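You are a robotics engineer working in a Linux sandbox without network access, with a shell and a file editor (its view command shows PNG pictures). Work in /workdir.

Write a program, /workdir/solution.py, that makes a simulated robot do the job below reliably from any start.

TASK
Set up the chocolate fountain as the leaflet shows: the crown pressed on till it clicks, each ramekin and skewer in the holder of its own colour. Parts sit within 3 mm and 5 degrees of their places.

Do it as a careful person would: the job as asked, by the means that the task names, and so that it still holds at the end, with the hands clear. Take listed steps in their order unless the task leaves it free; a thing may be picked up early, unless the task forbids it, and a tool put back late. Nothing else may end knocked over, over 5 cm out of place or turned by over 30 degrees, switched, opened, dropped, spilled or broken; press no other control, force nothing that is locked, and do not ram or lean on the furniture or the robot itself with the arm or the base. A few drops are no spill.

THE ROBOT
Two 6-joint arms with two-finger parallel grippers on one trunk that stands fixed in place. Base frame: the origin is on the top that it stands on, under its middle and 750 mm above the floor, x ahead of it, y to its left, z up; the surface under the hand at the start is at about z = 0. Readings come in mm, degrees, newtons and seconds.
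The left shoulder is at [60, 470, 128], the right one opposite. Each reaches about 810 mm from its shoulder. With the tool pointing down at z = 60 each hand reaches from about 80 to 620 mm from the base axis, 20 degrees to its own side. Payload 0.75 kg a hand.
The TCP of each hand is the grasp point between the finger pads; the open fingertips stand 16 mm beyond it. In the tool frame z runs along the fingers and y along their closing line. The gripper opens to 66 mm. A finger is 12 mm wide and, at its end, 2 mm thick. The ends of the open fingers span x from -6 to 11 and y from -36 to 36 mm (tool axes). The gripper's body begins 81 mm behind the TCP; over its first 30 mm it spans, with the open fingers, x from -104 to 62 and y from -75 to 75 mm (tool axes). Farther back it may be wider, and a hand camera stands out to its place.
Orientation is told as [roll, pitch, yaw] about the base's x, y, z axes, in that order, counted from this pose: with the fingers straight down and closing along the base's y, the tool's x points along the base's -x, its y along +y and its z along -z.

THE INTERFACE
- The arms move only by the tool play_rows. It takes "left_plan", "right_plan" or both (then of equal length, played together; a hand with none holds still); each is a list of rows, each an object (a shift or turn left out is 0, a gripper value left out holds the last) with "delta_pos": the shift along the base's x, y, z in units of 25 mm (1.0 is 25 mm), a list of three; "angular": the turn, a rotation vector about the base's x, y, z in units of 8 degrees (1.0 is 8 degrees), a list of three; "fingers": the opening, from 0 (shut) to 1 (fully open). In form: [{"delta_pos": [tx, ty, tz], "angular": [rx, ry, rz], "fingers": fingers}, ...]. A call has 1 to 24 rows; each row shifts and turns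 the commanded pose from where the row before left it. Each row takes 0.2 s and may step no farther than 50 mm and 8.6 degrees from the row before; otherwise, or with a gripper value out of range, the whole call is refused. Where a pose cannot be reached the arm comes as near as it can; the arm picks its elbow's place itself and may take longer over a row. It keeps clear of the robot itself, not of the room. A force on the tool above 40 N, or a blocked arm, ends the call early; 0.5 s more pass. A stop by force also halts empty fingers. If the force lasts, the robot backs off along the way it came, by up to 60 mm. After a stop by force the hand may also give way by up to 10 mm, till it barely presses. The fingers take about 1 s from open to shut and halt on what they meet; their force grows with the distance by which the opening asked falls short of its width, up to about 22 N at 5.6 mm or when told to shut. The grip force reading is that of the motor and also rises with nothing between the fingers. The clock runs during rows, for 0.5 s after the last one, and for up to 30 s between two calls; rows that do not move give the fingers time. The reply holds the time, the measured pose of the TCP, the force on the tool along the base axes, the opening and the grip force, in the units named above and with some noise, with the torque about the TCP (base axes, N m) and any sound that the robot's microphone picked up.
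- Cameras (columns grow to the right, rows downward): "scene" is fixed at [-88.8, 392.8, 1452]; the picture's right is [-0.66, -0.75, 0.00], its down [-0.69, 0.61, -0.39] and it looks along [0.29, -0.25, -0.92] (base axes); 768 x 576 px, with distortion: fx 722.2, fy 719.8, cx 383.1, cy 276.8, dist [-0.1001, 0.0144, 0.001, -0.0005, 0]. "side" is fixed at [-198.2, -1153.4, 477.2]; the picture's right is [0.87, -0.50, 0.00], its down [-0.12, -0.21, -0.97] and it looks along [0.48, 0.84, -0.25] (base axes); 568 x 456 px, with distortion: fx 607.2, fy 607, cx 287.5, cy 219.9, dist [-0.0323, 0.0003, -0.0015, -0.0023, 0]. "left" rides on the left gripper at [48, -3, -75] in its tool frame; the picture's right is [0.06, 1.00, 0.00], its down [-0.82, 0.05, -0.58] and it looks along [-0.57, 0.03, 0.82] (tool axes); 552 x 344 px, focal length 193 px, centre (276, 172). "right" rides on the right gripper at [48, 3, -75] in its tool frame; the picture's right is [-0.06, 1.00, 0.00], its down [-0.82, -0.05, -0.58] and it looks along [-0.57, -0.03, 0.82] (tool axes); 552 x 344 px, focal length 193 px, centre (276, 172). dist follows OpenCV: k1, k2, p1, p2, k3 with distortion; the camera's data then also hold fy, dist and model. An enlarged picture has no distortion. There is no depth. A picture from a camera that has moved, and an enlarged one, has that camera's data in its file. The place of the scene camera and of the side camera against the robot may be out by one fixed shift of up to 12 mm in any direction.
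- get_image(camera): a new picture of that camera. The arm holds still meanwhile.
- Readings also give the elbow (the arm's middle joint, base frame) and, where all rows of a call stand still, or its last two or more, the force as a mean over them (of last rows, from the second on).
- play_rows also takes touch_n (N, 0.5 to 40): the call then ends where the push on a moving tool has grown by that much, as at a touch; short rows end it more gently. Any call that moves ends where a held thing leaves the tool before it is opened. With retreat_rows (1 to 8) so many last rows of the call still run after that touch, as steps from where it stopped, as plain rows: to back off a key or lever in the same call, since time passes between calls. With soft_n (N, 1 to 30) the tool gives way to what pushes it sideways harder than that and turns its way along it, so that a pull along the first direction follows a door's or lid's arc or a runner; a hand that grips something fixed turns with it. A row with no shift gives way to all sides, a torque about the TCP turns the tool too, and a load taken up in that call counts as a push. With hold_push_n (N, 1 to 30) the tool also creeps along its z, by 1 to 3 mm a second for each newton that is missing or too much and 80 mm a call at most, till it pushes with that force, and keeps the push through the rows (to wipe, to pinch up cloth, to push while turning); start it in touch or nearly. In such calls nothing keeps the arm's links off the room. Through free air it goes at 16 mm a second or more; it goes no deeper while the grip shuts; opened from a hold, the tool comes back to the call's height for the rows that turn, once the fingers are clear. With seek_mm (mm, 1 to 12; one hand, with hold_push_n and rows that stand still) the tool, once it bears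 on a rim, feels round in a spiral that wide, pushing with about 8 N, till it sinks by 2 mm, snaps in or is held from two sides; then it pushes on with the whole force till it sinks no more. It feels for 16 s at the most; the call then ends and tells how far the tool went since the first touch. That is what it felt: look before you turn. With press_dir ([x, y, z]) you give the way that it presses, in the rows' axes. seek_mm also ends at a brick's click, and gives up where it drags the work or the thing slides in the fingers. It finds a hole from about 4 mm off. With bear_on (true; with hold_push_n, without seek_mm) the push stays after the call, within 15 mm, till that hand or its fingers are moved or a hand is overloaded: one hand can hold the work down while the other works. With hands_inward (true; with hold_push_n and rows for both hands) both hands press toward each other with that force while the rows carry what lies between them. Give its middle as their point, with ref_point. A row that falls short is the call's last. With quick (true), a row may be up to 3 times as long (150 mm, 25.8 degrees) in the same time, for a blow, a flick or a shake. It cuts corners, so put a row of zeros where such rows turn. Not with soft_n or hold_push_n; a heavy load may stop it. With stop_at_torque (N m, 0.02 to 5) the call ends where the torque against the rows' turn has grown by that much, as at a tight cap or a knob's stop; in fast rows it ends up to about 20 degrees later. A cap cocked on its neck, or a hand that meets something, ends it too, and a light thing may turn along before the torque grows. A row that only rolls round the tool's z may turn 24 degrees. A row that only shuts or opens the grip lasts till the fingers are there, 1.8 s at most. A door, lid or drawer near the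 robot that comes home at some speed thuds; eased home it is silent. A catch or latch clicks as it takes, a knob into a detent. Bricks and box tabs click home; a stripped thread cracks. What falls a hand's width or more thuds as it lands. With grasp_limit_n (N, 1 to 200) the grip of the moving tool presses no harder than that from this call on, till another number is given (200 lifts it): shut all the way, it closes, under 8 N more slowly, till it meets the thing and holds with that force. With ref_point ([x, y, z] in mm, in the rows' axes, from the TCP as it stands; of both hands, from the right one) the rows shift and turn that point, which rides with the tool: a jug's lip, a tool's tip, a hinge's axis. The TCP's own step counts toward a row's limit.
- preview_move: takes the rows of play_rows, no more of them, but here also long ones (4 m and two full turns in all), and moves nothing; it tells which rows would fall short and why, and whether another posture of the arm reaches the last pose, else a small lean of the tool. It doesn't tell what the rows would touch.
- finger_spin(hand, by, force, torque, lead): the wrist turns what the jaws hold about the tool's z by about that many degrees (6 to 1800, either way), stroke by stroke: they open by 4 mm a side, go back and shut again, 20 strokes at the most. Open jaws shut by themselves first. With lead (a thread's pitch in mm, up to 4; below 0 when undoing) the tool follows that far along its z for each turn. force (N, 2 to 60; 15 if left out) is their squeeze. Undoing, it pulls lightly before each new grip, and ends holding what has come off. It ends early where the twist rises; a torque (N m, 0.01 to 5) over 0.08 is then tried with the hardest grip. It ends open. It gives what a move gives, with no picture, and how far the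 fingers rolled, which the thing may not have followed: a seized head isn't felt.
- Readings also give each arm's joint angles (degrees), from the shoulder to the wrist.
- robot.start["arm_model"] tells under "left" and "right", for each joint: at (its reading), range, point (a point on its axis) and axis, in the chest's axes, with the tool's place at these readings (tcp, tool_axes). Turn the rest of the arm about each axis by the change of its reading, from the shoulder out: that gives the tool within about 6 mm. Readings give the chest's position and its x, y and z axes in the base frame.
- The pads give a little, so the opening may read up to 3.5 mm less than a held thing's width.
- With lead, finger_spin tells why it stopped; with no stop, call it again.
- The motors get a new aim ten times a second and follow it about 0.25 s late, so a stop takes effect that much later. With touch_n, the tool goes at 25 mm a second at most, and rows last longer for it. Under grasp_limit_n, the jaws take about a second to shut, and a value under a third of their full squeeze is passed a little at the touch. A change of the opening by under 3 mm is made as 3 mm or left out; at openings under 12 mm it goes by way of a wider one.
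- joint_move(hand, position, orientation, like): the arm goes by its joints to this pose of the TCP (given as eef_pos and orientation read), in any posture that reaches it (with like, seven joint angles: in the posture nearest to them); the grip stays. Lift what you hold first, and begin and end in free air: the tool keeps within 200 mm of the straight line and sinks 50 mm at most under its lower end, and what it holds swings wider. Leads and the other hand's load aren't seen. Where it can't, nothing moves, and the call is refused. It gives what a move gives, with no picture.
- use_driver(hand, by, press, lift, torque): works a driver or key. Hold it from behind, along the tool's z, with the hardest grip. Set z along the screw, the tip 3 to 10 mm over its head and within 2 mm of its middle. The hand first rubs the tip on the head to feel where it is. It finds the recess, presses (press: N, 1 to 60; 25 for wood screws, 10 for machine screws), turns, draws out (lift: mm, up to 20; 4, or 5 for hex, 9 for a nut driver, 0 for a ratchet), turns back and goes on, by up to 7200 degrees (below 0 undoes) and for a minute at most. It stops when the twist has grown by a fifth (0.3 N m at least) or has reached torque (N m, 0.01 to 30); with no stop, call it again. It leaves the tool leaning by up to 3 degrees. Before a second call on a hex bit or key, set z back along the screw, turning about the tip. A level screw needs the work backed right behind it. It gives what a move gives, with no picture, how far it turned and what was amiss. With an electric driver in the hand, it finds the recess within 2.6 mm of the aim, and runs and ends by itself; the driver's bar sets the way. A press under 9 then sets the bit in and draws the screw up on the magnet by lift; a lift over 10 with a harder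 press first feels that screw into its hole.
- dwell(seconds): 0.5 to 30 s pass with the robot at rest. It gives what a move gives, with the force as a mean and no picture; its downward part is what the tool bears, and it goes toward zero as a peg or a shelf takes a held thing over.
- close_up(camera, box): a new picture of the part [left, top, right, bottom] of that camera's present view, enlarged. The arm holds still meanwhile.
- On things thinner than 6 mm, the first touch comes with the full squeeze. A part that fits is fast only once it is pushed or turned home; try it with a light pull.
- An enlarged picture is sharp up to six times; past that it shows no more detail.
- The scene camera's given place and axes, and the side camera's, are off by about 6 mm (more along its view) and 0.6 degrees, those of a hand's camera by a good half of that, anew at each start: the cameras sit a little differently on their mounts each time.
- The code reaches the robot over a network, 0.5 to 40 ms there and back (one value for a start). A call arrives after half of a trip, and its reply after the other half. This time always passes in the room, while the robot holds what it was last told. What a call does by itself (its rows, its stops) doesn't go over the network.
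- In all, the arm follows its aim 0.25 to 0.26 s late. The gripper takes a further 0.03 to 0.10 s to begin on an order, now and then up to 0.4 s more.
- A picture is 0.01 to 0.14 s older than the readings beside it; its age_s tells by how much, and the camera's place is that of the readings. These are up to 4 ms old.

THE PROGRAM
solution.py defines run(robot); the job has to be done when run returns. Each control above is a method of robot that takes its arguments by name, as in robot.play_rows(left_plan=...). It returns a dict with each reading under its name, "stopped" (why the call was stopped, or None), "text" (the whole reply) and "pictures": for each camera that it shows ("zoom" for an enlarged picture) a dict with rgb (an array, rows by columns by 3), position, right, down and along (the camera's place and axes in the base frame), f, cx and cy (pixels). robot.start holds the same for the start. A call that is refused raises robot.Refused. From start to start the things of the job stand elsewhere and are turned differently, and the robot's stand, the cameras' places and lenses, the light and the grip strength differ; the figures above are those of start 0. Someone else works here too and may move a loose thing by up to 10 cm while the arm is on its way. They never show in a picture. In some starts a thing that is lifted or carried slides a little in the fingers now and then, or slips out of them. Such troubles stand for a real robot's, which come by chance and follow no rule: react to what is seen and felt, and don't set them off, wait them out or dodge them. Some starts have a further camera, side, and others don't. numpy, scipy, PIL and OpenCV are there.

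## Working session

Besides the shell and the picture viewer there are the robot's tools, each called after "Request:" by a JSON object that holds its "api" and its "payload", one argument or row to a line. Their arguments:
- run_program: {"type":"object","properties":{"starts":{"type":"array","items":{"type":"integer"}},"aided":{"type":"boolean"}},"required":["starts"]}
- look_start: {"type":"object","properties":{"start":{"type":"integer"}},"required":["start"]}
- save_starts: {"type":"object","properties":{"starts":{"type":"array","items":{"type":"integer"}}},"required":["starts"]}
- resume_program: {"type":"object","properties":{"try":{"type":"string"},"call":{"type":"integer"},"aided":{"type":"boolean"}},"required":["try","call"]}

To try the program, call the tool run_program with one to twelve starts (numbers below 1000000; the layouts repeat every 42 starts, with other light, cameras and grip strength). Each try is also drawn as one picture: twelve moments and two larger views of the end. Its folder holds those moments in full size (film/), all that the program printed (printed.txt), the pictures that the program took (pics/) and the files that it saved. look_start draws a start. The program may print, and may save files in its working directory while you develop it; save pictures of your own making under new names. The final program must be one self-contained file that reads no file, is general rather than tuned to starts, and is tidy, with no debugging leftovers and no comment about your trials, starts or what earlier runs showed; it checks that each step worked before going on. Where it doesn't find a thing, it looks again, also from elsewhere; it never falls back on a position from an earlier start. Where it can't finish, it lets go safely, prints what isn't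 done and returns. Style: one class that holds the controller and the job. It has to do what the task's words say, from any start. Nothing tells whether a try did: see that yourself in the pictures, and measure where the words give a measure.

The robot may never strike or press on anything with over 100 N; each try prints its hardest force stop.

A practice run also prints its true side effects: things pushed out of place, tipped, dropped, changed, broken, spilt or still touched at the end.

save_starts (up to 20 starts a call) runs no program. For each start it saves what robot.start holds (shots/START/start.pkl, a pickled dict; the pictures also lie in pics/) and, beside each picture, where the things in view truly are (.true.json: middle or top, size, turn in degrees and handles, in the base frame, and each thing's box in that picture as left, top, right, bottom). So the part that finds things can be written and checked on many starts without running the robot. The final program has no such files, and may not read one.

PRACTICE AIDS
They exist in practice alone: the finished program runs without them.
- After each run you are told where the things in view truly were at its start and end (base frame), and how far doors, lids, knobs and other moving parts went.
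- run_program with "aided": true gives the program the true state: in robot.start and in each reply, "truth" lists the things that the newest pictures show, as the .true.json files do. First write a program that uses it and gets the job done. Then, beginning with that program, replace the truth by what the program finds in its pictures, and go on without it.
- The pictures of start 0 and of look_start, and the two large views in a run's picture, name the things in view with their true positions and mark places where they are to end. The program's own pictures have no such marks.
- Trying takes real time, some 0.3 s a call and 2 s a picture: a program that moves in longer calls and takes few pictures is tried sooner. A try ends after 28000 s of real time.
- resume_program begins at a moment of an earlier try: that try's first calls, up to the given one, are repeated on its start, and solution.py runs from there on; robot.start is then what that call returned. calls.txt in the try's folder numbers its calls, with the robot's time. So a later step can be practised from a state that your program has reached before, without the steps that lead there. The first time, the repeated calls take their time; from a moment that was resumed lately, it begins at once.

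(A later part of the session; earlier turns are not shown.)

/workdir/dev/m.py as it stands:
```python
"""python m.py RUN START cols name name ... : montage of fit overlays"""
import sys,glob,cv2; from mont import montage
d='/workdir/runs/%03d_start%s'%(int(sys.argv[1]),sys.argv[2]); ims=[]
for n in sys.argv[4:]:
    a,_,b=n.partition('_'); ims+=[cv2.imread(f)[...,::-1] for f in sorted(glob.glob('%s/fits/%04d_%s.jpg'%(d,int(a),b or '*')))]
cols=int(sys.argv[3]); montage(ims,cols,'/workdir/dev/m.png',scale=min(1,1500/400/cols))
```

```bash
cd /workdir/dev && sed -n 800,1400p src/d_job.py
```

```text
            for arm in arms or self.arms.values():
                cost = ((lean - grip.lean) / min(30, grip.leeway / 1.6)) ** 2
                if cost < best.cost:
                    more, tool = self.best_stance(arm, part, grip, hold, part.frame, lift)
                    cost += more
                if cost < best.cost:
                    cost += self.best_stance(arm, part, grip, hold, goal, rise)[0]
                if cost < best.cost:
                    best = Record(cost=cost, arm=arm, grip=grip, hold=hold, tool=tool, lift=lift, lean=lean)
        return best

    def spare_poses(self, part):
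        """Poses in which the part can be set down with room round it: upright ones, then lying ones."""
        grid = np.array([(x, y, 0.0) for x in range(130, int(self.rack[0, 3]) - 70, 15) for y in range(-400, 401, 15)])
        reach = SHAPES[part.kind][0].radius + 8
        level = self.floor(grid, reach) == self.floor(grid, -reach)
        grid[:, 2] = self.floor(grid)
        room = np.minimum.reduce([norm(grid[:, :2] - shoulder[:2]) - 170 for shoulder in SHOULDERS.values()]
                                 + [norm(grid[:, :2]) - 90])
        for thing in self.fixtures + self.parts:
            if thing is not part and thing.frame is not None:
                for item in SHAPES[thing.kind]:
                    room = np.minimum(room, norm((grid - apply(thing.frame, item.at + item.middle))[:, :2]) - item.radius)
        grid, room = grid[level & (room > reach)], room[level & (room > reach)]
        merit = np.minimum(room - reach, 35) - 0.1 * norm(grid - self.base.frame[:3, 3] * (0.8, 0.3, 1))
        spots = grid[peaks(grid, merit, 6, 70)]
        poses = [pose(position=spot) for spot in spots if part.kind != "skewer"]
        lying = KINDS[part.kind].rests[-1]
        for spot in spots[:2] if lying > 80 else ():
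            frames = self.resting_poses(part.kind, lying, spot)
            poses += list(frames[::len(frames) // 6])
        return poses

    def plan_relay(self, part, limit):
        """A plan that sets the part down where a second grip can bring it home, both cheaper than limit."""
        was, best = part.frame, Record(cost=np.inf)
        for spot in self.spare_poses(part):
            part.frame = spot
            onward = self.plan(part, self.seat(part), KINDS[part.kind].rise).cost
            part.frame = was
            if onward < min(limit, best.cost):
                plan = self.plan(part, spot, KINDS[part.kind].lift)
                plan.cost, plan.spot = max(plan.cost, onward), spot
                best = plan if plan.cost < min(limit, best.cost) else best
            if best.cost < 4:
                break
        return best

    def plan_passing(self, part):
        """A plan that brings a skewer to its holder by way of the other hand."""
        was, best = part.frame, Record(cost=np.inf)
        for placer in self.arms.values():
            part.frame = self.meeting()
            onward = self.plan(part, self.seat(part), KINDS[part.kind].rise, [placer]).cost
            part.frame = was
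            for arm, grip, bother in ((self.other(placer), BY_THE_NECK, 3), (placer, BY_THE_END, 8)):
                if onward + bother < best.cost:
                    plan = self.plan(part, self.meeting(), 0, [arm], grip)
                    plan.cost = max(plan.cost, onward) + bother
                    best = plan if plan.cost < best.cost else best
        return best

    # ------------------------------------------------------------ taking

    def aim_at(self, arm, part, plan, tool):
        """Looks at the part from just off the tool's pose and gives the pose that grips it as it is seen."""
        planned = middle(part.kind, part.frame)
        self.approach(arm, tool, self.way_out(tool, part.frame, part.kind))
        if not self.look_at(arm.side, part, 3, 3, least=LIKELY):
            part.refuted.append(planned)
            self.lose(part)
            raise RuntimeError("the " + part.kind + " is not where it was")
        if not self.held():
            near = [other for other in self.parts if other is not part and not other.placed
                    and other.frame is not None and norm(middle(other.kind, other.frame) - planned) < 230]
            self.review(near)
            if any(other.frame is None for other in near):
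                raise RuntimeError("something has been moved")
            if part.kind == "skewer" and part.frame[2, 2] > 0.99:
                # The fingers are to stand it upright in its socket, where it would wedge if it leant.
                across = np.cross(UP, np.cross(tool[:3, 1], UP))
                part.frame = with_axis(part.frame, part.frame[:3, 2] - across * (across @ part.frame[:3, 2]))
        cost, tool = self.best_stance(arm, part, plan.grip, plan.hold, part.frame, plan.lift, near=tool)
        if cost == np.inf:
            raise RuntimeError("no room for the fingers at the " + part.kind)
        return tool

    def close_in(self, arm, part, plan):
        """Goes to the part and grips it."""
        tool = self.stance = plan.tool
        arm.opening = self.wide_enough(plan.grip)
        for _ in range(3):
            tool = self.aim_at(arm, part, plan, tool)
            out = self.way_out(tool, part.frame, part.kind)
            if norm(shifted(tool, out)[:3, 3] - self.tool(arm)[:3, 3]) < 12:
                break
        self.glide(arm, shifted(tool, 0.6 * out))
        self.glide(arm, shifted(tool, 0.1 * out), step=8)
        self.settle(arm, tool, PADS, 1.2, 0.8, 1.3)
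        if norm(apply(self.tool(arm), PADS) - apply(tool, PADS)) > 5:
            raise RuntimeError("the fingers don't get round the " + part.kind)
        width = self.set_fingers(arm, 0)
        if not plan.grip.width - 6 < width < plan.grip.width + 4:
            raise RuntimeError("the grip on the " + part.kind + " failed")
        arm.part, arm.grip, arm.hold, arm.opening = part, plan.grip, inverse(self.tool(arm)) @ part.frame, width
        arm.sighted = False

    def lift(self, arm, height):
        """Raises the part; a skewer is let go again if it drags its rack up with it."""
        part, start = arm.part, self.tool(arm)
        if part.kind == "skewer":
            self.glide(arm, shifted(start, 18 * UP), step=6)
            if self.tool(arm)[2, 3] < start[2, 3] + 14 - part.tries / 2:
                self.glide(arm, shifted(start, -2 * UP), step=6)
                self.release(arm)
                raise RuntimeError("the skewer sticks")
        self.glide(arm, shifted(start, height * UP), step=8)

    def fetch(self, part):
        """Picks the part up in the way that gets it to its place, directly or by a detour; gives the arm."""
        plan = self.plan(part, self.seat(part), KINDS[part.kind].rise)
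        if plan.cost > (4 if part.kind == "skewer" else 10):
            detour = self.plan_passing(part) if part.kind == "skewer" else self.plan_relay(part, plan.cost - 3)
            plan = detour if detour.cost < plan.cost else plan
        if plan.cost == np.inf:
            self.lose(part)
            raise RuntimeError("no grip suits the " + part.kind)
        self.park(self.other(plan.arm))
        self.close_in(plan.arm, part, plan)
        part.spot = getattr(plan, "spot", None)
        self.lift(plan.arm, plan.lift)
        return plan.arm

    def meeting(self):
        """Where a skewer is passed from hand to hand: between the mast and the fountain."""
        return pose(position=(max(self.base.frame[0, 3] - 150, 160), 0, 150))

    def hand_over(self, giver):
        """Passes a skewer to the other hand, which takes whichever end of the handle is free."""
        part, taker = giver.part, self.other(giver)
        self.look_in_hand(giver)
        cost, tool = self.best_stance(giver, part, giver.grip, giver.hold, self.meeting(), 0)
        if cost == np.inf:
            raise RuntimeError("the skewer can't be held out")
        self.approach(giver, tool, 0)
        self.look_in_hand(giver)
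        if giver.grip is BY_THE_NECK:
            plan = self.plan(part, self.seat(part), KINDS[part.kind].rise, [taker])
        else:
            plan = self.plan(part, part.frame, 0, [taker], BY_THE_NECK)
        if plan.cost == np.inf:
            raise RuntimeError("the other hand can't take the skewer")
        self.close_in(taker, part, plan)
        giver.part, giver.opening = None, 30
        self.set_fingers(giver, giver.opening)
        away = self.tool(giver)
        self.glide(giver, shifted(away, -60 * away[:3, 2]), step=15)
        self.park(giver)
        return taker

    # ------------------------------------------------------------ placing

    def align(self, arm, part, view, point):
        """Corrects the arm's model so that near a point it agrees with what the part goes on."""
        if part.kind in ON_THE_TOWER:
            group = [other for other in self.parts if other.placed and other.kind in ("tower",) + ON_THE_TOWER]
        else:
            group = [self.base] + [other for other in self.parts if other.placed and other.kind in ORDER[:2]]
        fit = locate(view, bodies(group), point, doubt_of(self.base.frame, 1.8, 0.4, 0.5), self.others(group))
        if fit.score < FOUND or len(fit.edges.points) < 20:
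            return False
        arm.shoulder, view.frame = arm.shoulder - fit.motion[:3], shifted(view.frame, -fit.motion[:3])
        part.frame = shifted(part.frame, -fit.motion[:3])
        return True

    def seat_view(self, arm, part):
        """A view of the part and the surroundings of its seat."""
        around = circle(30, -25, 8) if part.kind in ON_THE_TOWER else circle(90, 0, 8)
        return self.take_view(arm.side, np.r_[outline(part), apply(self.seat(part), around)], 15)

    def look_at_seat(self, arm, height):
        """Measures the part in the hand and what it goes on in one view.  False if the latter doesn't show."""
        part = arm.part
        part.frame = self.tool(arm) @ arm.hold
        view = self.seat_view(arm, part)
        self.look_in_hand(arm, view)
        return self.align(arm, part, view, apply(self.seat(part), height * UP))

    def over_seat(self, arm, height):
        """The tool's pose that holds its part so high over the seat, turned as it is now."""
        seat = self.seat(arm.part)
        frame = with_axis(self.tool(arm) @ arm.hold, seat[:3, 2])
        return pose(frame[:3, :3], seat[:3, 3] + height * UP) @ inverse(arm.hold)

    def height(self, arm):
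        """How high the held part is over its seat."""
        return apply(self.tool(arm), arm.hold[:3, 3])[2] - self.seat(arm.part)[2, 3]

    def press(self, arm, height, aside=0, stir=0.0):
        """Lowers the part toward a height, stirring it round at the end; tells the height it got to."""
        goal = shifted(self.over_seat(arm, height), aside)
        path = self.line(arm, goal, 4)
        if stir:
            turns = [polar(stir * min(1, k / 3, (18 - k) / 3), 45 * k) for k in range(1, 19)]
            path += list(solve(arm.shoulder, shifted(goal, np.array(turns)), path[-1]))
        self.follow(arm, path, learn=0)
        if self.reading[arm.side + "_opening"] < arm.opening - 6:
            raise RuntimeError("the " + arm.part.kind + " slipped out")
        return self.height(arm)

    def descend(self, arm, height):
        """Lowers the part in stages, so that it can't be forced if it jams."""
        while self.height(arm) > height + 6:
            aim = max(height, self.height(arm) - 24)
            if self.press(arm, aim) > aim + 6 and self.press(arm, aim, stir=2) > aim + 6:
                raise RuntimeError("the " + arm.part.kind + " jams")

    def pass_gate(self, arm, height, level, aside):
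        """Lines the part up over a narrow place and lowers it in; backs off and tries again if it sticks."""
        for attempt in range(6):
            self.descend(arm, height + 6)
            if self.height(arm) < height + 1.5:
                self.glide(arm, self.over_seat(arm, height + 6), step=6)
            if aside < 2:
                self.look_at_seat(arm, height + level)
            nudge = polar(2 * aside * (attempt > 1), 90 * attempt)
            self.settle(arm, shifted(self.over_seat(arm, height + 4), nudge), apply(arm.hold, level * UP),
                        aside, 2.5, 5)
            if (aside >= 2 or self.press(arm, height - 8, nudge) < height - 3.5
                    or self.press(arm, height - 9, nudge, stir=2.5) < height - 3.5):
                return
        raise RuntimeError("the " + arm.part.kind + " doesn't go in")

    def press_home(self, arm):
        """Presses the part down till it bears on its seat, and the crown till it clicks."""
        part = arm.part
        if part.kind == "crown" and part.spot is None:
            for push in (4, 10, 16, 22, 28, 34):
                self.press(arm, -push)
                if self.clicked:
                    return
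        elif self.press(arm, -3) > min(KINDS[part.kind].gates[-1][0] / 3, 3.5) and part.spot is None:
            self.press(arm, -6, stir=2)

    def place(self, arm):
        """Brings the held part over its seat, lowers it home and lets it go."""
        part = arm.part
        details, home = KINDS[part.kind], part.spot is None
        rise, gates = (details.rise, details.gates) if home else (details.lift, ())
        self.look_in_hand(arm)
        cost, tool = self.best_stance(arm, part, arm.grip, arm.hold, self.seat(part), rise)
        if cost == np.inf:
            raise RuntimeError("the " + part.kind + " can't be placed as it is held")
        self.stance, arm.sighted = tool, False
        self.approach(arm, tool, rise * UP)
        if part.kind == "skewer" and gates:
            self.sight_tip(arm)
        if not home:
            self.look_in_hand(arm)
        elif not self.look_at_seat(arm, gates[0][0]):
            self.review_base()
        if norm(self.over_seat(arm, rise)[:2, 3] - self.tool(arm)[:2, 3]) > 35:
            raise RuntimeError("the " + part.kind + " is not over its place")
        self.glide(arm, self.over_seat(arm, gates[0][0] + 14 if gates else rise - 8))
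        for gate in gates:
            self.pass_gate(arm, *gate)
        self.descend(arm, 4)
        self.press_home(arm)
        self.release(arm)
        view = self.seat_view(arm, part)
        if home:
            self.align(arm, part, view, part.frame[:3, 3])
        if part.kind == "skewer" and home:
            part.frame = self.seat(part)
            found = self.fit_part(view, part, part.frame, 1.5, 1.5).score > FOUND + 0.1
        else:
            found = self.look_at(arm.side, part, 1.5, 2, view)
        part.spot = None
        if not found:
            self.lose(part)

    def release(self, arm):
        """Eases the push, opens the fingers and draws the hand away."""
        self.follow(arm, [self.joints(arm)], learn=0)
        part, tool = arm.part, self.tool(arm)
        part.frame = tool @ arm.hold
        arm.part, arm.opening = None, self.wide_enough(arm.grip)
        self.set_fingers(arm, arm.opening)
        self.glide(arm, shifted(tool, self.way_out(tool, part.frame, part.kind)), step=8)

    def check_seated(self, part):
        """Counts the part as placed if it was last seen in its seat."""
        if part.frame is not None:
            seat = self.seat(part)
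            off = inverse(seat) @ part.frame
            slack = 1.8 if part.kind in ("auger", "skewer") else 1
            seated = max(norm(off[:2, 3]) / 3.5, abs(off[2, 3]) / 3, angle_between(off[:3, 2], UP) / DEG / 4.5) < slack
            part.placed = seated and (part.kind != "crown" or self.clicked or part.tries > 3)
            if part.placed:
                part.frame = pose(with_axis(part.frame, UP)[:3, :3], seat[:3, 3])
        return part.placed

    # ------------------------------------------------------------ recovering

    def back_off(self, arm):
        """Takes the hand clear of the work, with its part if that is still between the fingers."""
        part = arm.part
        if part and self.set_fingers(arm, 0) < arm.opening - 6:
            part.frame, part.spot, arm.part = self.tool(arm) @ arm.hold, None, None
            self.lose(part)
        if arm.part:
            part.frame = self.tool(arm) @ arm.hold
            self.glide(arm, shifted(self.tool(arm), self.lift_for(part, arm.grip) * UP), step=8, learn=0)
        elif not arm.parked:
            self.set_fingers(arm, arm.opening)
            tool = self.tool(arm)
            if self.clearance(arm, self.joints(arm), arm.opening) < 15:
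                self.glide(arm, shifted(tool, 15 * UP - 35 * tool[:3, 2]), step=8, learn=0)

    def set_aside(self, arm):
        """Puts the held part down in a free spot or, failing that, on whatever lies below."""
        part = arm.part
        for spot in self.spare_poses(part):
            if self.best_stance(arm, part, arm.grip, arm.hold, spot, KINDS[part.kind].lift)[0] < np.inf:
                part.spot = spot
                self.attempt(self.place, arm)
                break
        if arm.part:
            for _ in range(30):
                goal = shifted(self.tool(arm), -15 * UP)
                if not self.follow(arm, self.line(arm, goal, 5), learn=0) or self.tool(arm)[2, 3] > goal[2, 3] + 7:
                    break
            self.release(arm)
            self.lose(part)
        part.spot = None

    def recover(self, part):
        """Gets back to a known state after a step went wrong."""
        if self.stance is not None:
            self.failed_stances.append(self.stance)
        for arm in sorted(self.arms.values(), key=lambda arm: arm.part is not None):
            self.attempt(self.back_off, arm)
        for arm in self.arms.values():
            if arm.part is None:
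                self.park(arm)
            elif part.tries % 2 == 0 and arm.grip is KINDS["skewer"]:
                arm.grip = BY_THE_END
            elif part.tries % 2 == 0:
                self.set_aside(arm)
                self.park(arm)
        if not self.held():
            self.review_all()

    def review_all(self):
        self.review_base()
        loose = [part for part in self.parts if part.frame is not None and not part.placed]
        for side in (-1, 1):
            self.review([part for part in loose if part.frame is not None
                         and side * (part.frame[1, 3] - self.base.frame[1, 3]) > 0])
        self.review([part for part in self.parts if part.placed])

    def attempt(self, step, *arguments):
        """Runs a step and tells whether it got through."""
        try:
            step(*arguments)
        except self.troubles as trouble:
            self.last_trouble = str(trouble)
            return False
        return True

    # ------------------------------------------------------------ the whole job

    def get_ready(self):
        for arm in self.arms.values():
            self.park(arm)
        self.fixtures, self.parts, self.sightings, self.base, self.rack = [], [], [], None, None
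        self.base = Record(kind="base", frame=self.find_base())
        self.fixtures.append(self.base)
        self.calibrate()
        self.register_scene()
        self.survey()

    def install(self, part):
        """Brings a part to its place, or a stage nearer to it."""
        arm, self.stance = next((arm for arm in self.arms.values() if arm.part is part), None), None
        if arm is None:
            for lost in self.parts:
                if lost is not part and lost.frame is None and lost.last_seen is not None:
                    self.attempt(self.find_again, lost)
            if part.frame is None:
                self.find_again(part)
            if self.check_seated(part):
                return
            arm = self.fetch(part)
        while arm.grip is not KINDS[part.kind]:
            arm = self.hand_over(arm)
        self.place(arm)
        self.check_seated(part)

    def finish(self):
        for arm in self.arms.values():
            if arm.part:
                self.attempt(self.set_aside, arm)
            self.park(arm)
        self.review_all()

    def run(self):
        if not any(self.attempt(self.get_ready) for _ in range(3)):
            print("Not done: nothing was set up, because", self.last_trouble)
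            return
        for _ in range(3):
            while todo := [part for part in self.parts if not part.placed]:
                part = min((part for part in todo if part.kind == todo[0].kind),
                           key=lambda part: (not among(part, self.held()), part.tries // 2))
                part.tries += 1
                if part.tries > 10:
                    break
                if not self.attempt(self.install, part):
                    self.attempt(self.recover, part)
            self.attempt(self.finish)
            if todo or all(part.placed for part in self.parts):
                break
        left = [part.kind for part in self.parts if not part.placed]
        if left:
            print("Not in place:", ", ".join(left), "-", self.last_trouble)
        elif not self.clicked:
            print("All parts are in place, but the crown was not heard to click.")
        else:
            print("The fountain is set up.")


def run(robot):
    FountainJob(robot).run()
```

```bash
cd /workdir/dev && cat s.sh; ls /workdir/runs 2>/dev/null | tail; ls /workdir; d=$(ls -d /workdir/*/018_start0 2>/dev/null); echo $d; ls $d; awk '$1>=304 && $1<=345' $d/log.txt | cut -c1-220
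```

```text
#!/bin/bash
# summary of runs: s.sh RUN [START...]
r=$1; shift
if [ $# = 0 ]; then ds=$(ls -d /workdir/runs/$(printf %03d $r)_*); else ds=$(for s in "$@"; do echo /workdir/runs/$(printf %03d $r)_start$s; done); fi
for d in $ds; do echo "== $(basename $d): $(tail -1 $d/printed.txt | cut -c1-150)"; grep -a 'TROUBLE\|STOP\|NOT SEATED\|LOST\|FOUND\|RELAY\|END\|Traceback\|stir' $d/log.txt | cut -c1-${W:-170} | awk '{k=$2$3$4$5$6$7; if(k!=p||$2=="stir")print; p=k}' | head -${H:-25}; done
017_start3
017_start4
017_start5
017_start9
018_start0
018_start12
018_start13
018_start27
018_start3
018_start9
dev
pics
runs
shots
solution.py
start0
/workdir/runs/018_start0
calls.pkl
calls.txt
film
film.png
fits
log.txt
pics
printed.txt
solution.py
state_0070.pkl
state_0092.pkl
state_0114.pkl
state_0142.pkl
state_0165.pkl
state_0186.pkl
state_0220.pkl
state_0252.pkl
state_0282.pkl
state_0306.pkl
state_0316t.pkl
state_0323.pkl
state_0343t.pkl
state_0346.pkl
state_0369t.pkl
state_0375.pkl
state_0410t.pkl
state_0415.pkl
state_0453t.pkl
state_0459.pkl
state_0487t.pkl
state_0496.pkl
state_0537t.pkl
state_0542.pkl
state_0571t.pkl
state_0577.pkl
state_0618t.pkl
state_0623.pkl
state_0651t.pkl
 306    locate align tower score 0.65 n 149 [-0.1  0.3 -0.2] [ 0.02 -0.05 -0.  ] sd [0.12 0.16 0.14]
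 306    fit look_at right small tier 0.75 n191 [393.   71.1 178.8] t0.3 moved [-1.  -0.1 -0.4] 0.3deg
 306 DONE small tier [-0.1  0.1 -0.2] t0.3
 306 INSTALL crown [ 517.  -378.2    0.7] t1.2 454s
 306   plan ('right', 45, 2.1) 0.3s
 307   travel right [  -3.   50.   54.   32.  107. -132.] err [ 1.  -0.8  0.7]
 308    fit look_at right crown 0.83 n361 [ 521.  -381.8    2.1] t0.2 moved [ 4.3 -3.7  1.4] 1.0deg
 312   settle 1 [0.1 0.2 0. ]
 313   grip 0 -> 49.4
 315    fit look_at right crown 0.73 n291 [ 517.4 -382.2   25.2] t0.3 moved [-1.   0.7 -5.8] 0.4deg
 316 STOP stopped in row 6 (right hand): the held thing left the tool; the commanded pose is now the measured one
 316 TROUBLE RuntimeError('the arm was stopped: stopped in row 6 (right hand): the held thing left the tool; the commanded pose is now the measured one') < install place approach travel
 317   grip 0 -> 0.0
 317 LOST crown [ 526.5 -353.6  139.2] t6.7
 320   travel right [-50. -15.  85.   0. 100.   0.] err [-0.9  0.  11. ]
 321    locate review_base plate score 0.80 n 600 [ 0.3 -0.2  0. ] [ 0.    0.   -0.02] sd [0.08 0.07 0.1 ]
 323 INSTALL crown None 477s
 324    fit find_again scene crown 0.10 n261 [ 521.9 -351.   135.2] t5.0 moved [-4.4  2.2 -4. ] 1.7deg
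 325    fit find_again scene crown 0.23 n304 [390.5  71.5 201.6] t2.5 moved [-3.   0.1 -1.4] 2.5deg
 336    fit fit_upright scene crown 0.35 n231 [ 591.8 -327.1   10.7] t12.5 moved [ 0.1 -0.2 -0.5] 5.0deg
 336   odd [(0.26, 281, 115), (0.19, 411, 143), (0.18, 319, 99), (0.16, 323, 35), (0.15, 287, 23), (0.11, 427, -43), (0.1, 397, -43)]
 337   not genuine crown 0.71 [308.5 141.8  22.1] t17.8
 339   not genuine crown 0.86 [288.4  80.9  44.4] t132.8
 339   not genuine crown 0.75 [299.1  78.4  17.5] t18.3
 339   not genuine crown 0.71 [293.4  82.   16.5] t19.4
 340   not genuine crown 0.76 [302.   50.2  41.9] t124.5
 341   not genuine crown 0.82 [312.5   2.   13.1] t4.1
 343   not genuine crown 0.81 [411.7   2.2  31.5] t88.4
 343   not genuine crown 0.86 [288.4  80.9  44.4] t132.8
 343   not genuine crown 0.82 [312.5   2.   13.1] t4.1
 343   not genuine crown 0.81 [411.7   2.2  31.5] t88.4
 343   not genuine crown 0.76 [302.   50.2  41.9] t124.5
 343   not genuine crown 0.75 [299.1  78.4  17.5] t18.3
 343   not genuine crown 0.71 [293.4  82.   16.5] t19.4
 343   not genuine crown 0.71 [308.5 141.8  22.1] t17.8
 343   not genuine crown 0.68 [303.3  59.5  20.7] t34.4
 343   not genuine crown 0.66 [308.3   8.8  27. ] t20.3
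 343   not genuine crown 0.65 [308.1  -2.3  19.7] t17.1
 343   not genuine crown 0.64 [319.6  -6.2  22.3] t28.3
 343   not genuine crown 0.57 [296.3 147.6  37.1] t88.5
 343   note crown 0.56 [420.2 -35.1  52.3] t99.0 slid 17.0
 343 FOUND crown [420.2 -35.1  52.3] t99.0 None
 343   plan None 0.7s
 343   RELAY None None 18.9s
 343 LOST crown [420.2 -35.1  52.3] t99.0
 343 TROUBLE RuntimeError('no grip suits the crown') < install fetch
 344    locate review_base plate score 0.80 n 600 [ 0.3 -0.2  0. ] [ 0.    0.   -0.02] sd [0.08 0.07 0.1 ]
```

View /workdir/runs/018_start0/film.png

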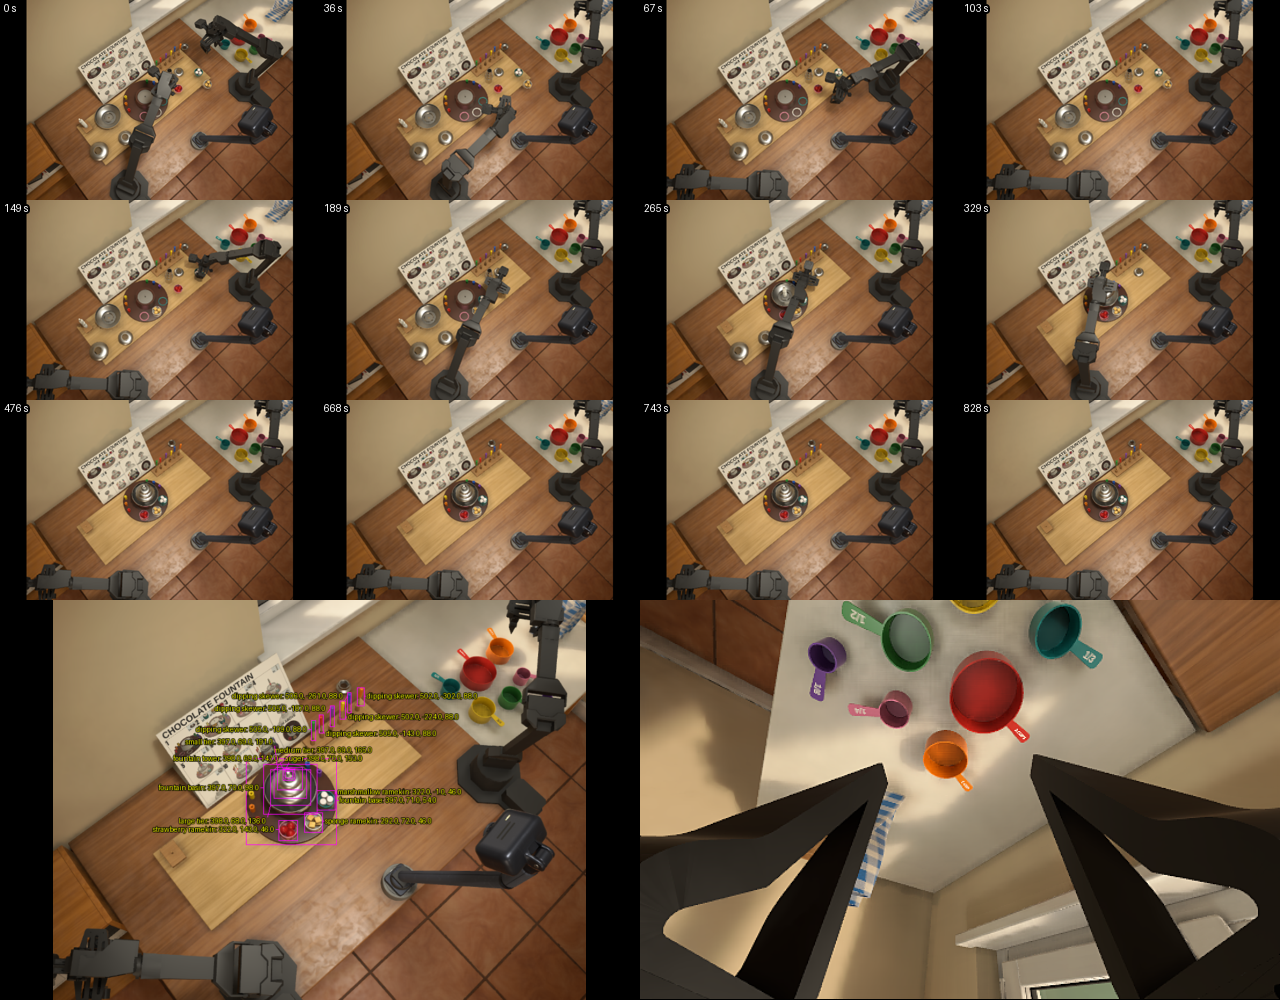

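```bash
cd /workdir/dev && sed -n 308,322p ../runs/018_start0/calls.txt | cut -c1-260; cat ../runs/018_start0/printed.txt | tail -20; python m.py 18 0 3 308 315 324 && cat t26.py && cat rec.py
```

```text
308 421.4 s close_up
309 421.5 s close_up
310 422.9 s play_rows
311 424.2 s play_rows
312 425.1 s play_rows
313 426.7 s play_rows
314 428.2 s play_rows
315 428.2 s close_up
316 430.7 s play_rows
317 431.4 s play_rows
318 432.7 s play_rows
319 438.0 s play_rows
320 440.5 s play_rows
321 440.5 s close_up
322 440.7 s close_up
Not in place: crown, skewer, skewer, skewer, skewer, skewer, skewer - the crown is not where it was
import sys; from rec import *; from mont import montage
run,start=int(sys.argv[1]),int(sys.argv[2]); s,C=calls(run,start)
ims=[picture(C,int(n))['rgb'] for n in sys.argv[4:]]
cols=int(sys.argv[3]); montage(ims,cols,'m.png',scale=min(1,1500/ims[0].shape[1]/cols))
import pickle, numpy as np, cv2, glob
import job as J
def folder(run,start): return '/workdir/runs/%03d_start%d'%(run,start)
def calls(run,start):
    f=open(folder(run,start)+'/calls.pkl','rb'); s=pickle.load(f); C=[]
    while True:
        try: C.append(pickle.load(f))
        except Exception: break
    return s,C
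def picture(C,n):
    p=dict(next(iter(C[n-1][2]['pictures'].values()))); p['rgb']=cv2.imdecode(p['rgb'],1); return p
class Fake:
    class Refused(Exception): pass
def state(run,start,tag):
    s=J.FountainJob.__new__(J.FountainJob); s.__dict__.update(pickle.load(open(folder(run,start)+'/state_%s.pkl'%tag,'rb'))); s.robot=Fake(); s.troubles=(RuntimeError,)
    return s
```

```bash
cd /workdir/dev && python m.py 18 0 2 308 315 336 322
```

```text
(no output)
```

View /workdir/dev/m.png

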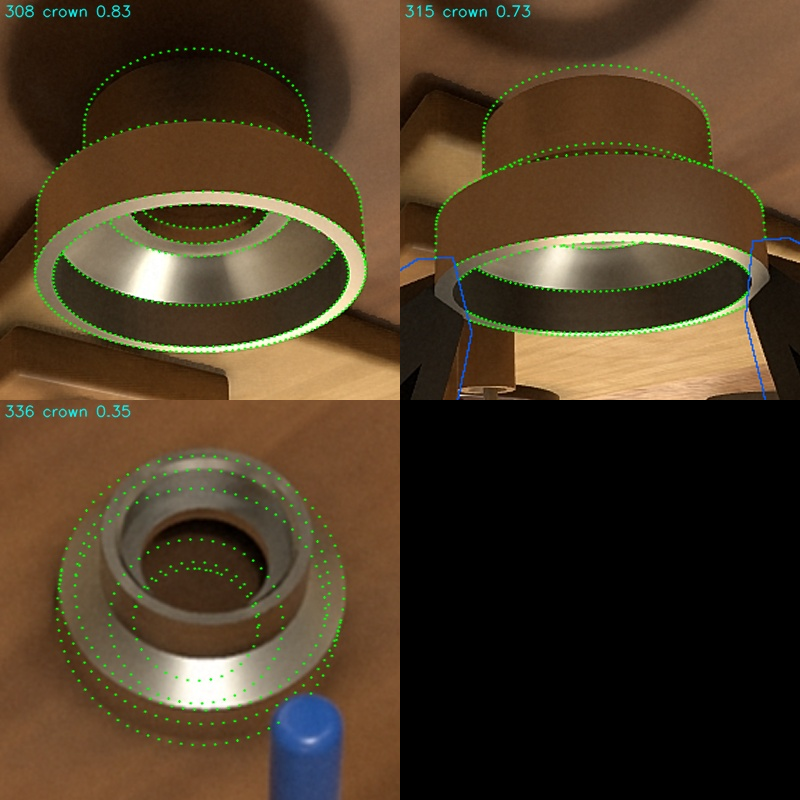

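```bash
cd /workdir/dev && awk '$1>=356 && $1<=402' ../runs/018_start3/log.txt | cut -c1-200; cat harness.py
```

```text
 356    fit look_at right skewer 0.80 n80 [ 512.1 -244.    23.8] t2.1 moved [ 0.7  2.1 -0.2] 1.2deg
 360   settle 1 [ 0.5 -0.   0. ]
 361   grip 0 -> 10.1
 364    fit look_at right skewer 0.87 n62 [ 509.5 -244.4   66.8] t2.3 moved [ 0.5 -0.7 -0.6] 1.6deg
 365   travel right [ 67.  -1. 126.  -7. -32.   4.] err [-1.1 -0.2 -0.9]
 366    fit look_at right skewer 0.85 n62 [247.3  -2.2 149.2] t0.5 moved [-0.4 -1.2 -0.2] 0.5deg
 366   plan ('left', 20, 4.4) 0.1s
 367   travel left [-62.  24.  40. -15. 101.  43.] err [ 0.4 -1.9  0.5]
 368    fit look_at left skewer 0.77 n105 [244.5  -5.3 145.9] t1.8 moved [-2.6 -1.7 -3.3] 1.3deg
 368 TROUBLE RuntimeError('no room for the fingers at the skewer') < install hand_over close_in aim_at
 370   grip 0 -> 10.1
 373   travel left [ 50. -15.  85.   0. 100.   0.] err [-1.3 -2.  -1.5]
 373 INSTALL skewer [248.6  -1.3 149.6] t0.6 522s
 374    fit look_at right skewer 0.84 n61 [246.7  -2.4 194.3] t1.1 moved [-0.3 -0.8  0.1] 0.8deg
 375   travel right [ 67.  -0. 126.  -6. -35.   4.] err [-0.1  0.5  0.1]
 376    fit look_at right skewer 0.84 n61 [248.4  -0.4 150. ] t0.2 moved [-0.1 -0.3 -0.5] 0.1deg
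 376   plan ('left', 25, 6.2) 0.1s
 377   travel left [-74.  16.  54.  14.  89. -32.] err [ 0.4 -0.6 -1.1]
 378    fit look_at left skewer 0.58 n99 [247.4  -0.5 145.9] t1.0 moved [-1.9 -0.7 -4.1] 1.0deg
 378    fit look_at left skewer 0.58 n97 [247.6  -0.6 145. ] t0.9 moved [-1.5 -1.  -4.9] 0.9deg
 378 TROUBLE RuntimeError('no room for the fingers at the skewer') < install hand_over close_in aim_at
 380   grip 0 -> 10.1
 383   travel left [ 50. -15.  85.   0. 100.   0.] err [-1.2 -0.5  0. ]
 398 HEARD heard: thud, thud
 399 LOST skewer [268.6  -0.5  13.2] t4.7
 401   swing right [ 17.  -8. 116.  -2.  14.   0.] [ 17.  -8. 117.   0.  13.  -2.]
 402   travel right [-50. -15.  85.   0. 100.   0.] err [4.2 4.8 0.3]
"""Development wrapper: records calls, logs steps and draws every fit."""
import sys,os,time,pickle,traceback,copy
import numpy as np, cv2
cv2.setNumThreads(1)
import job as J, dbg
LOG=None; N=[0]; T0=time.time(); REC=[]
def log(*a): print('%4d'%N[0],*a,file=LOG,flush=True)
class Tap:
    def __init__(s,robot): s.robot=robot; s.start=robot.start; s.Refused=robot.Refused
    def __getattr__(s,name):
        def call(**kw):
            r=getattr(s.robot,name)(**kw); N[0]+=1
            keep={k:v for k,v in r.items() if k!='pictures'}
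            if r.get('pictures'): keep['pictures']={k:{**p,'rgb':cv2.imencode('.jpg',p['rgb'],[1,97,cv2.IMWRITE_JPEG_SAMPLING_FACTOR,cv2.IMWRITE_JPEG_SAMPLING_FACTOR_444])[1]} for k,p in r['pictures'].items()}
            pickle.dump((name,kw,keep),s.f); s.f.flush()
            if r.get('stopped'): log('STOP',r['stopped'])
            for k in r:
                if 'out of reach' in k: log('STOP short',r[k])
            for line in r.get('text','').splitlines():
                if 'sound' in line.lower() or 'heard' in line.lower() or 'note' in line.lower(): log('HEARD',line[:200])
            return r
        return call
def tilt(F): return np.degrees(np.arccos(np.clip(F[2,2],-1,1)))
def fmt(F): return 'None' if F is None else '%s t%.1f'%(F[:3,3].round(1),tilt(F))
FITS=[]
def shot(view,bodies,others,label):
    im=dbg.overlay(view,bodies,others,size=400); cv2.putText(im,'%d %s'%(N[0],label),(4,16),0,.5,(0,255,255),1,cv2.LINE_AA)
    cv2.imwrite('fits/%04d_%d.jpg'%(N[0],len([f for f in FITS if f==N[0]])),im[...,::-1]); FITS.append(N[0])
def wrap(name,after=None,before=None):
    old=getattr(J.FountainJob,name)
    def new(s,*a,**k):
        b=before(s,*a,**k) if before else None
        r=old(s,*a,**k)
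        if after: after(s,r,b,*a,**k)
        return r
    setattr(J.FountainJob,name,new)
LAST={}
oldloc=J.locate
def locate(view,bodies,centre,doubt,others=(),**k):
    f=oldloc(view,bodies,centre,doubt,others,**k); LAST.update(view=view,bodies=bodies,fit=f,others=others)
    who=sys._getframe(1).f_code.co_name
    if who not in('fit_part','find_rack','find_base','<listcomp>'):
        log('   locate',who,bodies[0][0][0].name,'score %.2f n %d'%(f.score,len(f.edges.points)),f.motion[:3].round(1),np.degrees(f.motion[3:6]).round(2),'sd',np.sqrt(np.diag(f.doubt))[:3] if f.score else '')
        shot(view,[(s,f.move@F) for s,F in bodies],others,'%s %.2f'%(who,f.score))
    return f
J.locate=locate
def a_fit(s,r,b,view,part,frame,shift,tl):
    who=sys._getframe(2).f_code.co_name; name=part.kind
    if who in('<listcomp>','search','<genexpr>','fit_lying','fit_upright'): return
    if who=='review' and r.score>.55: return
    if who=='look_closer': who=sys._getframe(3).f_code.co_name
    log('   fit',who,view.camera,name,'%.2f n%d'%(r.score,len(r.edges.points)),fmt(r.frame),'moved',(J.middle(name,r.frame)-J.middle(name,frame)).round(1),'%.1fdeg'%np.degrees(J.angle_between(r.frame[:3,2],frame[:3,2])))
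    shot(view,[(J.SHAPES[name],r.frame)],s.others([part]),'%s %.2f'%(name,r.score))
wrap('fit_part',a_fit)
def state(s): return {k:v for k,v in s.__dict__.items() if k not in('robot','troubles')}
def dump(s,tag): pickle.dump(state(s),open('state_%s.pkl'%tag,'wb'))
def a_cal(s,r,b):
    for a in s.arms.values(): log('CAL',a.side,np.degrees(a.offsets),a.home-J.SHOULDERS[a.side],a.mount[:3,3]-a.told_mount[:3,3],'%.4f'%a.lens)
    log('CAL base',fmt(s.base.frame),'%.0fs'%(time.time()-T0))
wrap('calibrate',a_cal)
def a_survey(s,r,b):
    log('SURVEY rack',fmt(s.rack),'%.0fs'%(time.time()-T0))
    for p in s.parts: log('  ',p.kind,None if p.frame is None else (J.middle(p.kind,p.frame).round(0),round(float(tilt(p.frame)))),p.colour if p.kind in('ramekin','skewer') else '',p.holder)
wrap('survey',a_survey)
def b_inst(s,part): log('INSTALL',part.kind,fmt(part.frame),'%.0fs'%(time.time()-T0)); dump(s,'%04d'%N[0])
wrap('install',None,b_inst)
oldcs=J.FountainJob.check_seated
def cs(s,part):
    off=J.inverse(s.seat(part))@part.frame if part.frame is not None else None; r=oldcs(s,part)
    if off is None or J.norm(off[:3,3])<40: log('DONE' if r else 'NOT SEATED',part.kind,fmt(off))
    return r
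J.FountainJob.check_seated=cs
def pl(r): return (r.arm.side,r.lean,round(float(r.cost),1)) if r.cost<np.inf else None
def a_plan(s,r,b,part,*a,**k):
    if sys._getframe(2).f_code.co_name not in('plan_relay','plan_passing'): log('  plan',pl(r),'%.1fs'%(time.time()-b))
wrap('plan',a_plan,lambda s,*a,**k: time.time())
wrap('plan_relay',lambda s,r,b,*a: log('  RELAY',pl(r),fmt(getattr(r,'spot',None)),'%.1fs'%(time.time()-b)),lambda s,*a,**k: time.time())
def a_settle(s,r,b,arm,goal,point,*a): log('  settle',N[0]-b,(J.apply(s.tool(arm),point)-J.apply(goal,point)).round(1))
wrap('settle',a_settle,lambda s,*a:N[0])
wrap('set_fingers',lambda s,r,b,arm,o: log('  grip',o,'->',r) if o==0 else 0)
def a_press(s,r,b,arm,height,aside=0,stir=0): log('  stir' if stir else '  push','to %.0f h %.1f'%(height,r),'off',(J.apply(s.tool(arm),arm.hold[:3,3])-s.seat(arm.part)[:3,3])[:2].round(1),'F',s.reading[arm.side+'_ft_force'])
wrap('press',a_press)
def attempt(s,step,*a):
    try: step(*a)
    except s.troubles as t:
        s.last_trouble=str(t); log('TROUBLE',repr(t),'<',' '.join(f.name for f in traceback.extract_tb(t.__traceback__) if f.name not in('new','attempt')))
        if not isinstance(t,RuntimeError): log(traceback.format_exc())
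        dump(s,'%04dt'%N[0]); return False
    return True
J.FountainJob.attempt=attempt
wrap('lose',None,lambda s,p: log('LOST',p.kind,fmt(p.frame))) if 0 else None
oldlose=J.FountainJob.lose
J.FountainJob.lose=staticmethod(lambda p: (log('LOST',p.kind,fmt(p.frame)),oldlose(p))[1])
wrap('find_again',lambda s,r,b,p: log('FOUND',p.kind,fmt(p.frame),p.holder))
wrap('travel',lambda s,r,b,arm,goal: log('  travel',arm.side,np.degrees(goal).round(),'err',(s.tool(arm)[:3,3]-J.chain(arm.shoulder,goal)[0][:3,3]).round(1)))
wrap('swing',lambda s,r,b,arm,goal: log('  swing',arm.side,np.degrees(goal).round(),np.degrees(s.joints(arm)).round()))
oldend=J.shaft_end
def shaft_end(view,frame):
    e=oldend(view,frame); log('  tip',e); F=J.inverse(view.frame)@frame
    z=np.arange(90,-42,-.33); side=np.cross(F[:3,2],F[:3,3]); side/=J.norm(side)
    im=cv2.remap(view.rgb,J.pixels(view,J.apply(F,z[:,None]*J.UP)[:,None]+np.arange(-9,9.1,.3)[:,None]*side).astype(np.float32),None,cv2.INTER_LINEAR)[...,::-1].copy()
    if e is not None: k=int((92.3-e)/.33); im[k,:18]=im[k,-18:]=(0,255,0)
    cv2.putText(im,'%d'%N[0],(2,12),0,.4,(255,255,255)); cv2.putText(im,'%.0f'%e if e is not None else '-',(2,30),0,.4,(255,255,255)); cv2.imwrite('fits/tip%04d.png'%N[0],im)
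    return e
J.shaft_end=shaft_end
wrap('is_genuine',lambda s,r,b,p,f: 0 if r or f.score<.5 else log('  not genuine',p.kind,'%.2f'%f.score,fmt(f.frame)))
def a_note(s,r,b,p,f):
    if p.kind!='skewer' or s.holder_colours and p.last_seen is not None:
        log('  note',p.kind,'%.2f'%f.score,fmt(p.frame),'slid',(p.frame[2,3]-f.frame[2,3]).round())
        if tilt(f.frame)>5 or p.last_seen is not None: shot(f.view,[(J.SHAPES[p.kind],f.frame)],s.others([p]),'note %s %.2f'%(p.kind,f.score))
wrap('note',a_note)
wrap('oddities',lambda s,r,b,t: log('  odd',[(round(float(o[0]),2),*o[1][:2].astype(int).tolist()) for o in r]))
wrap('plan_passing',lambda s,r,b,*a: log('  PASS',pl(r)))
def run(robot,body=None):
    global LOG
    LOG=open('log.txt','w'); os.makedirs('fits',exist_ok=True); tap=Tap(robot); tap.__dict__['f']=open('calls.pkl','wb'); pickle.dump(robot.start,tap.f)
    try:
        (body or J.run)(tap)
    except Exception: log(traceback.format_exc()); print(traceback.format_exc()[-400:])
    import resource; log('END %.0fs cpu %.0fs mem %dMB'%(time.time()-T0,time.process_time(),resource.getrusage(resource.RUSAGE_SELF).ru_maxrss/1024))
```

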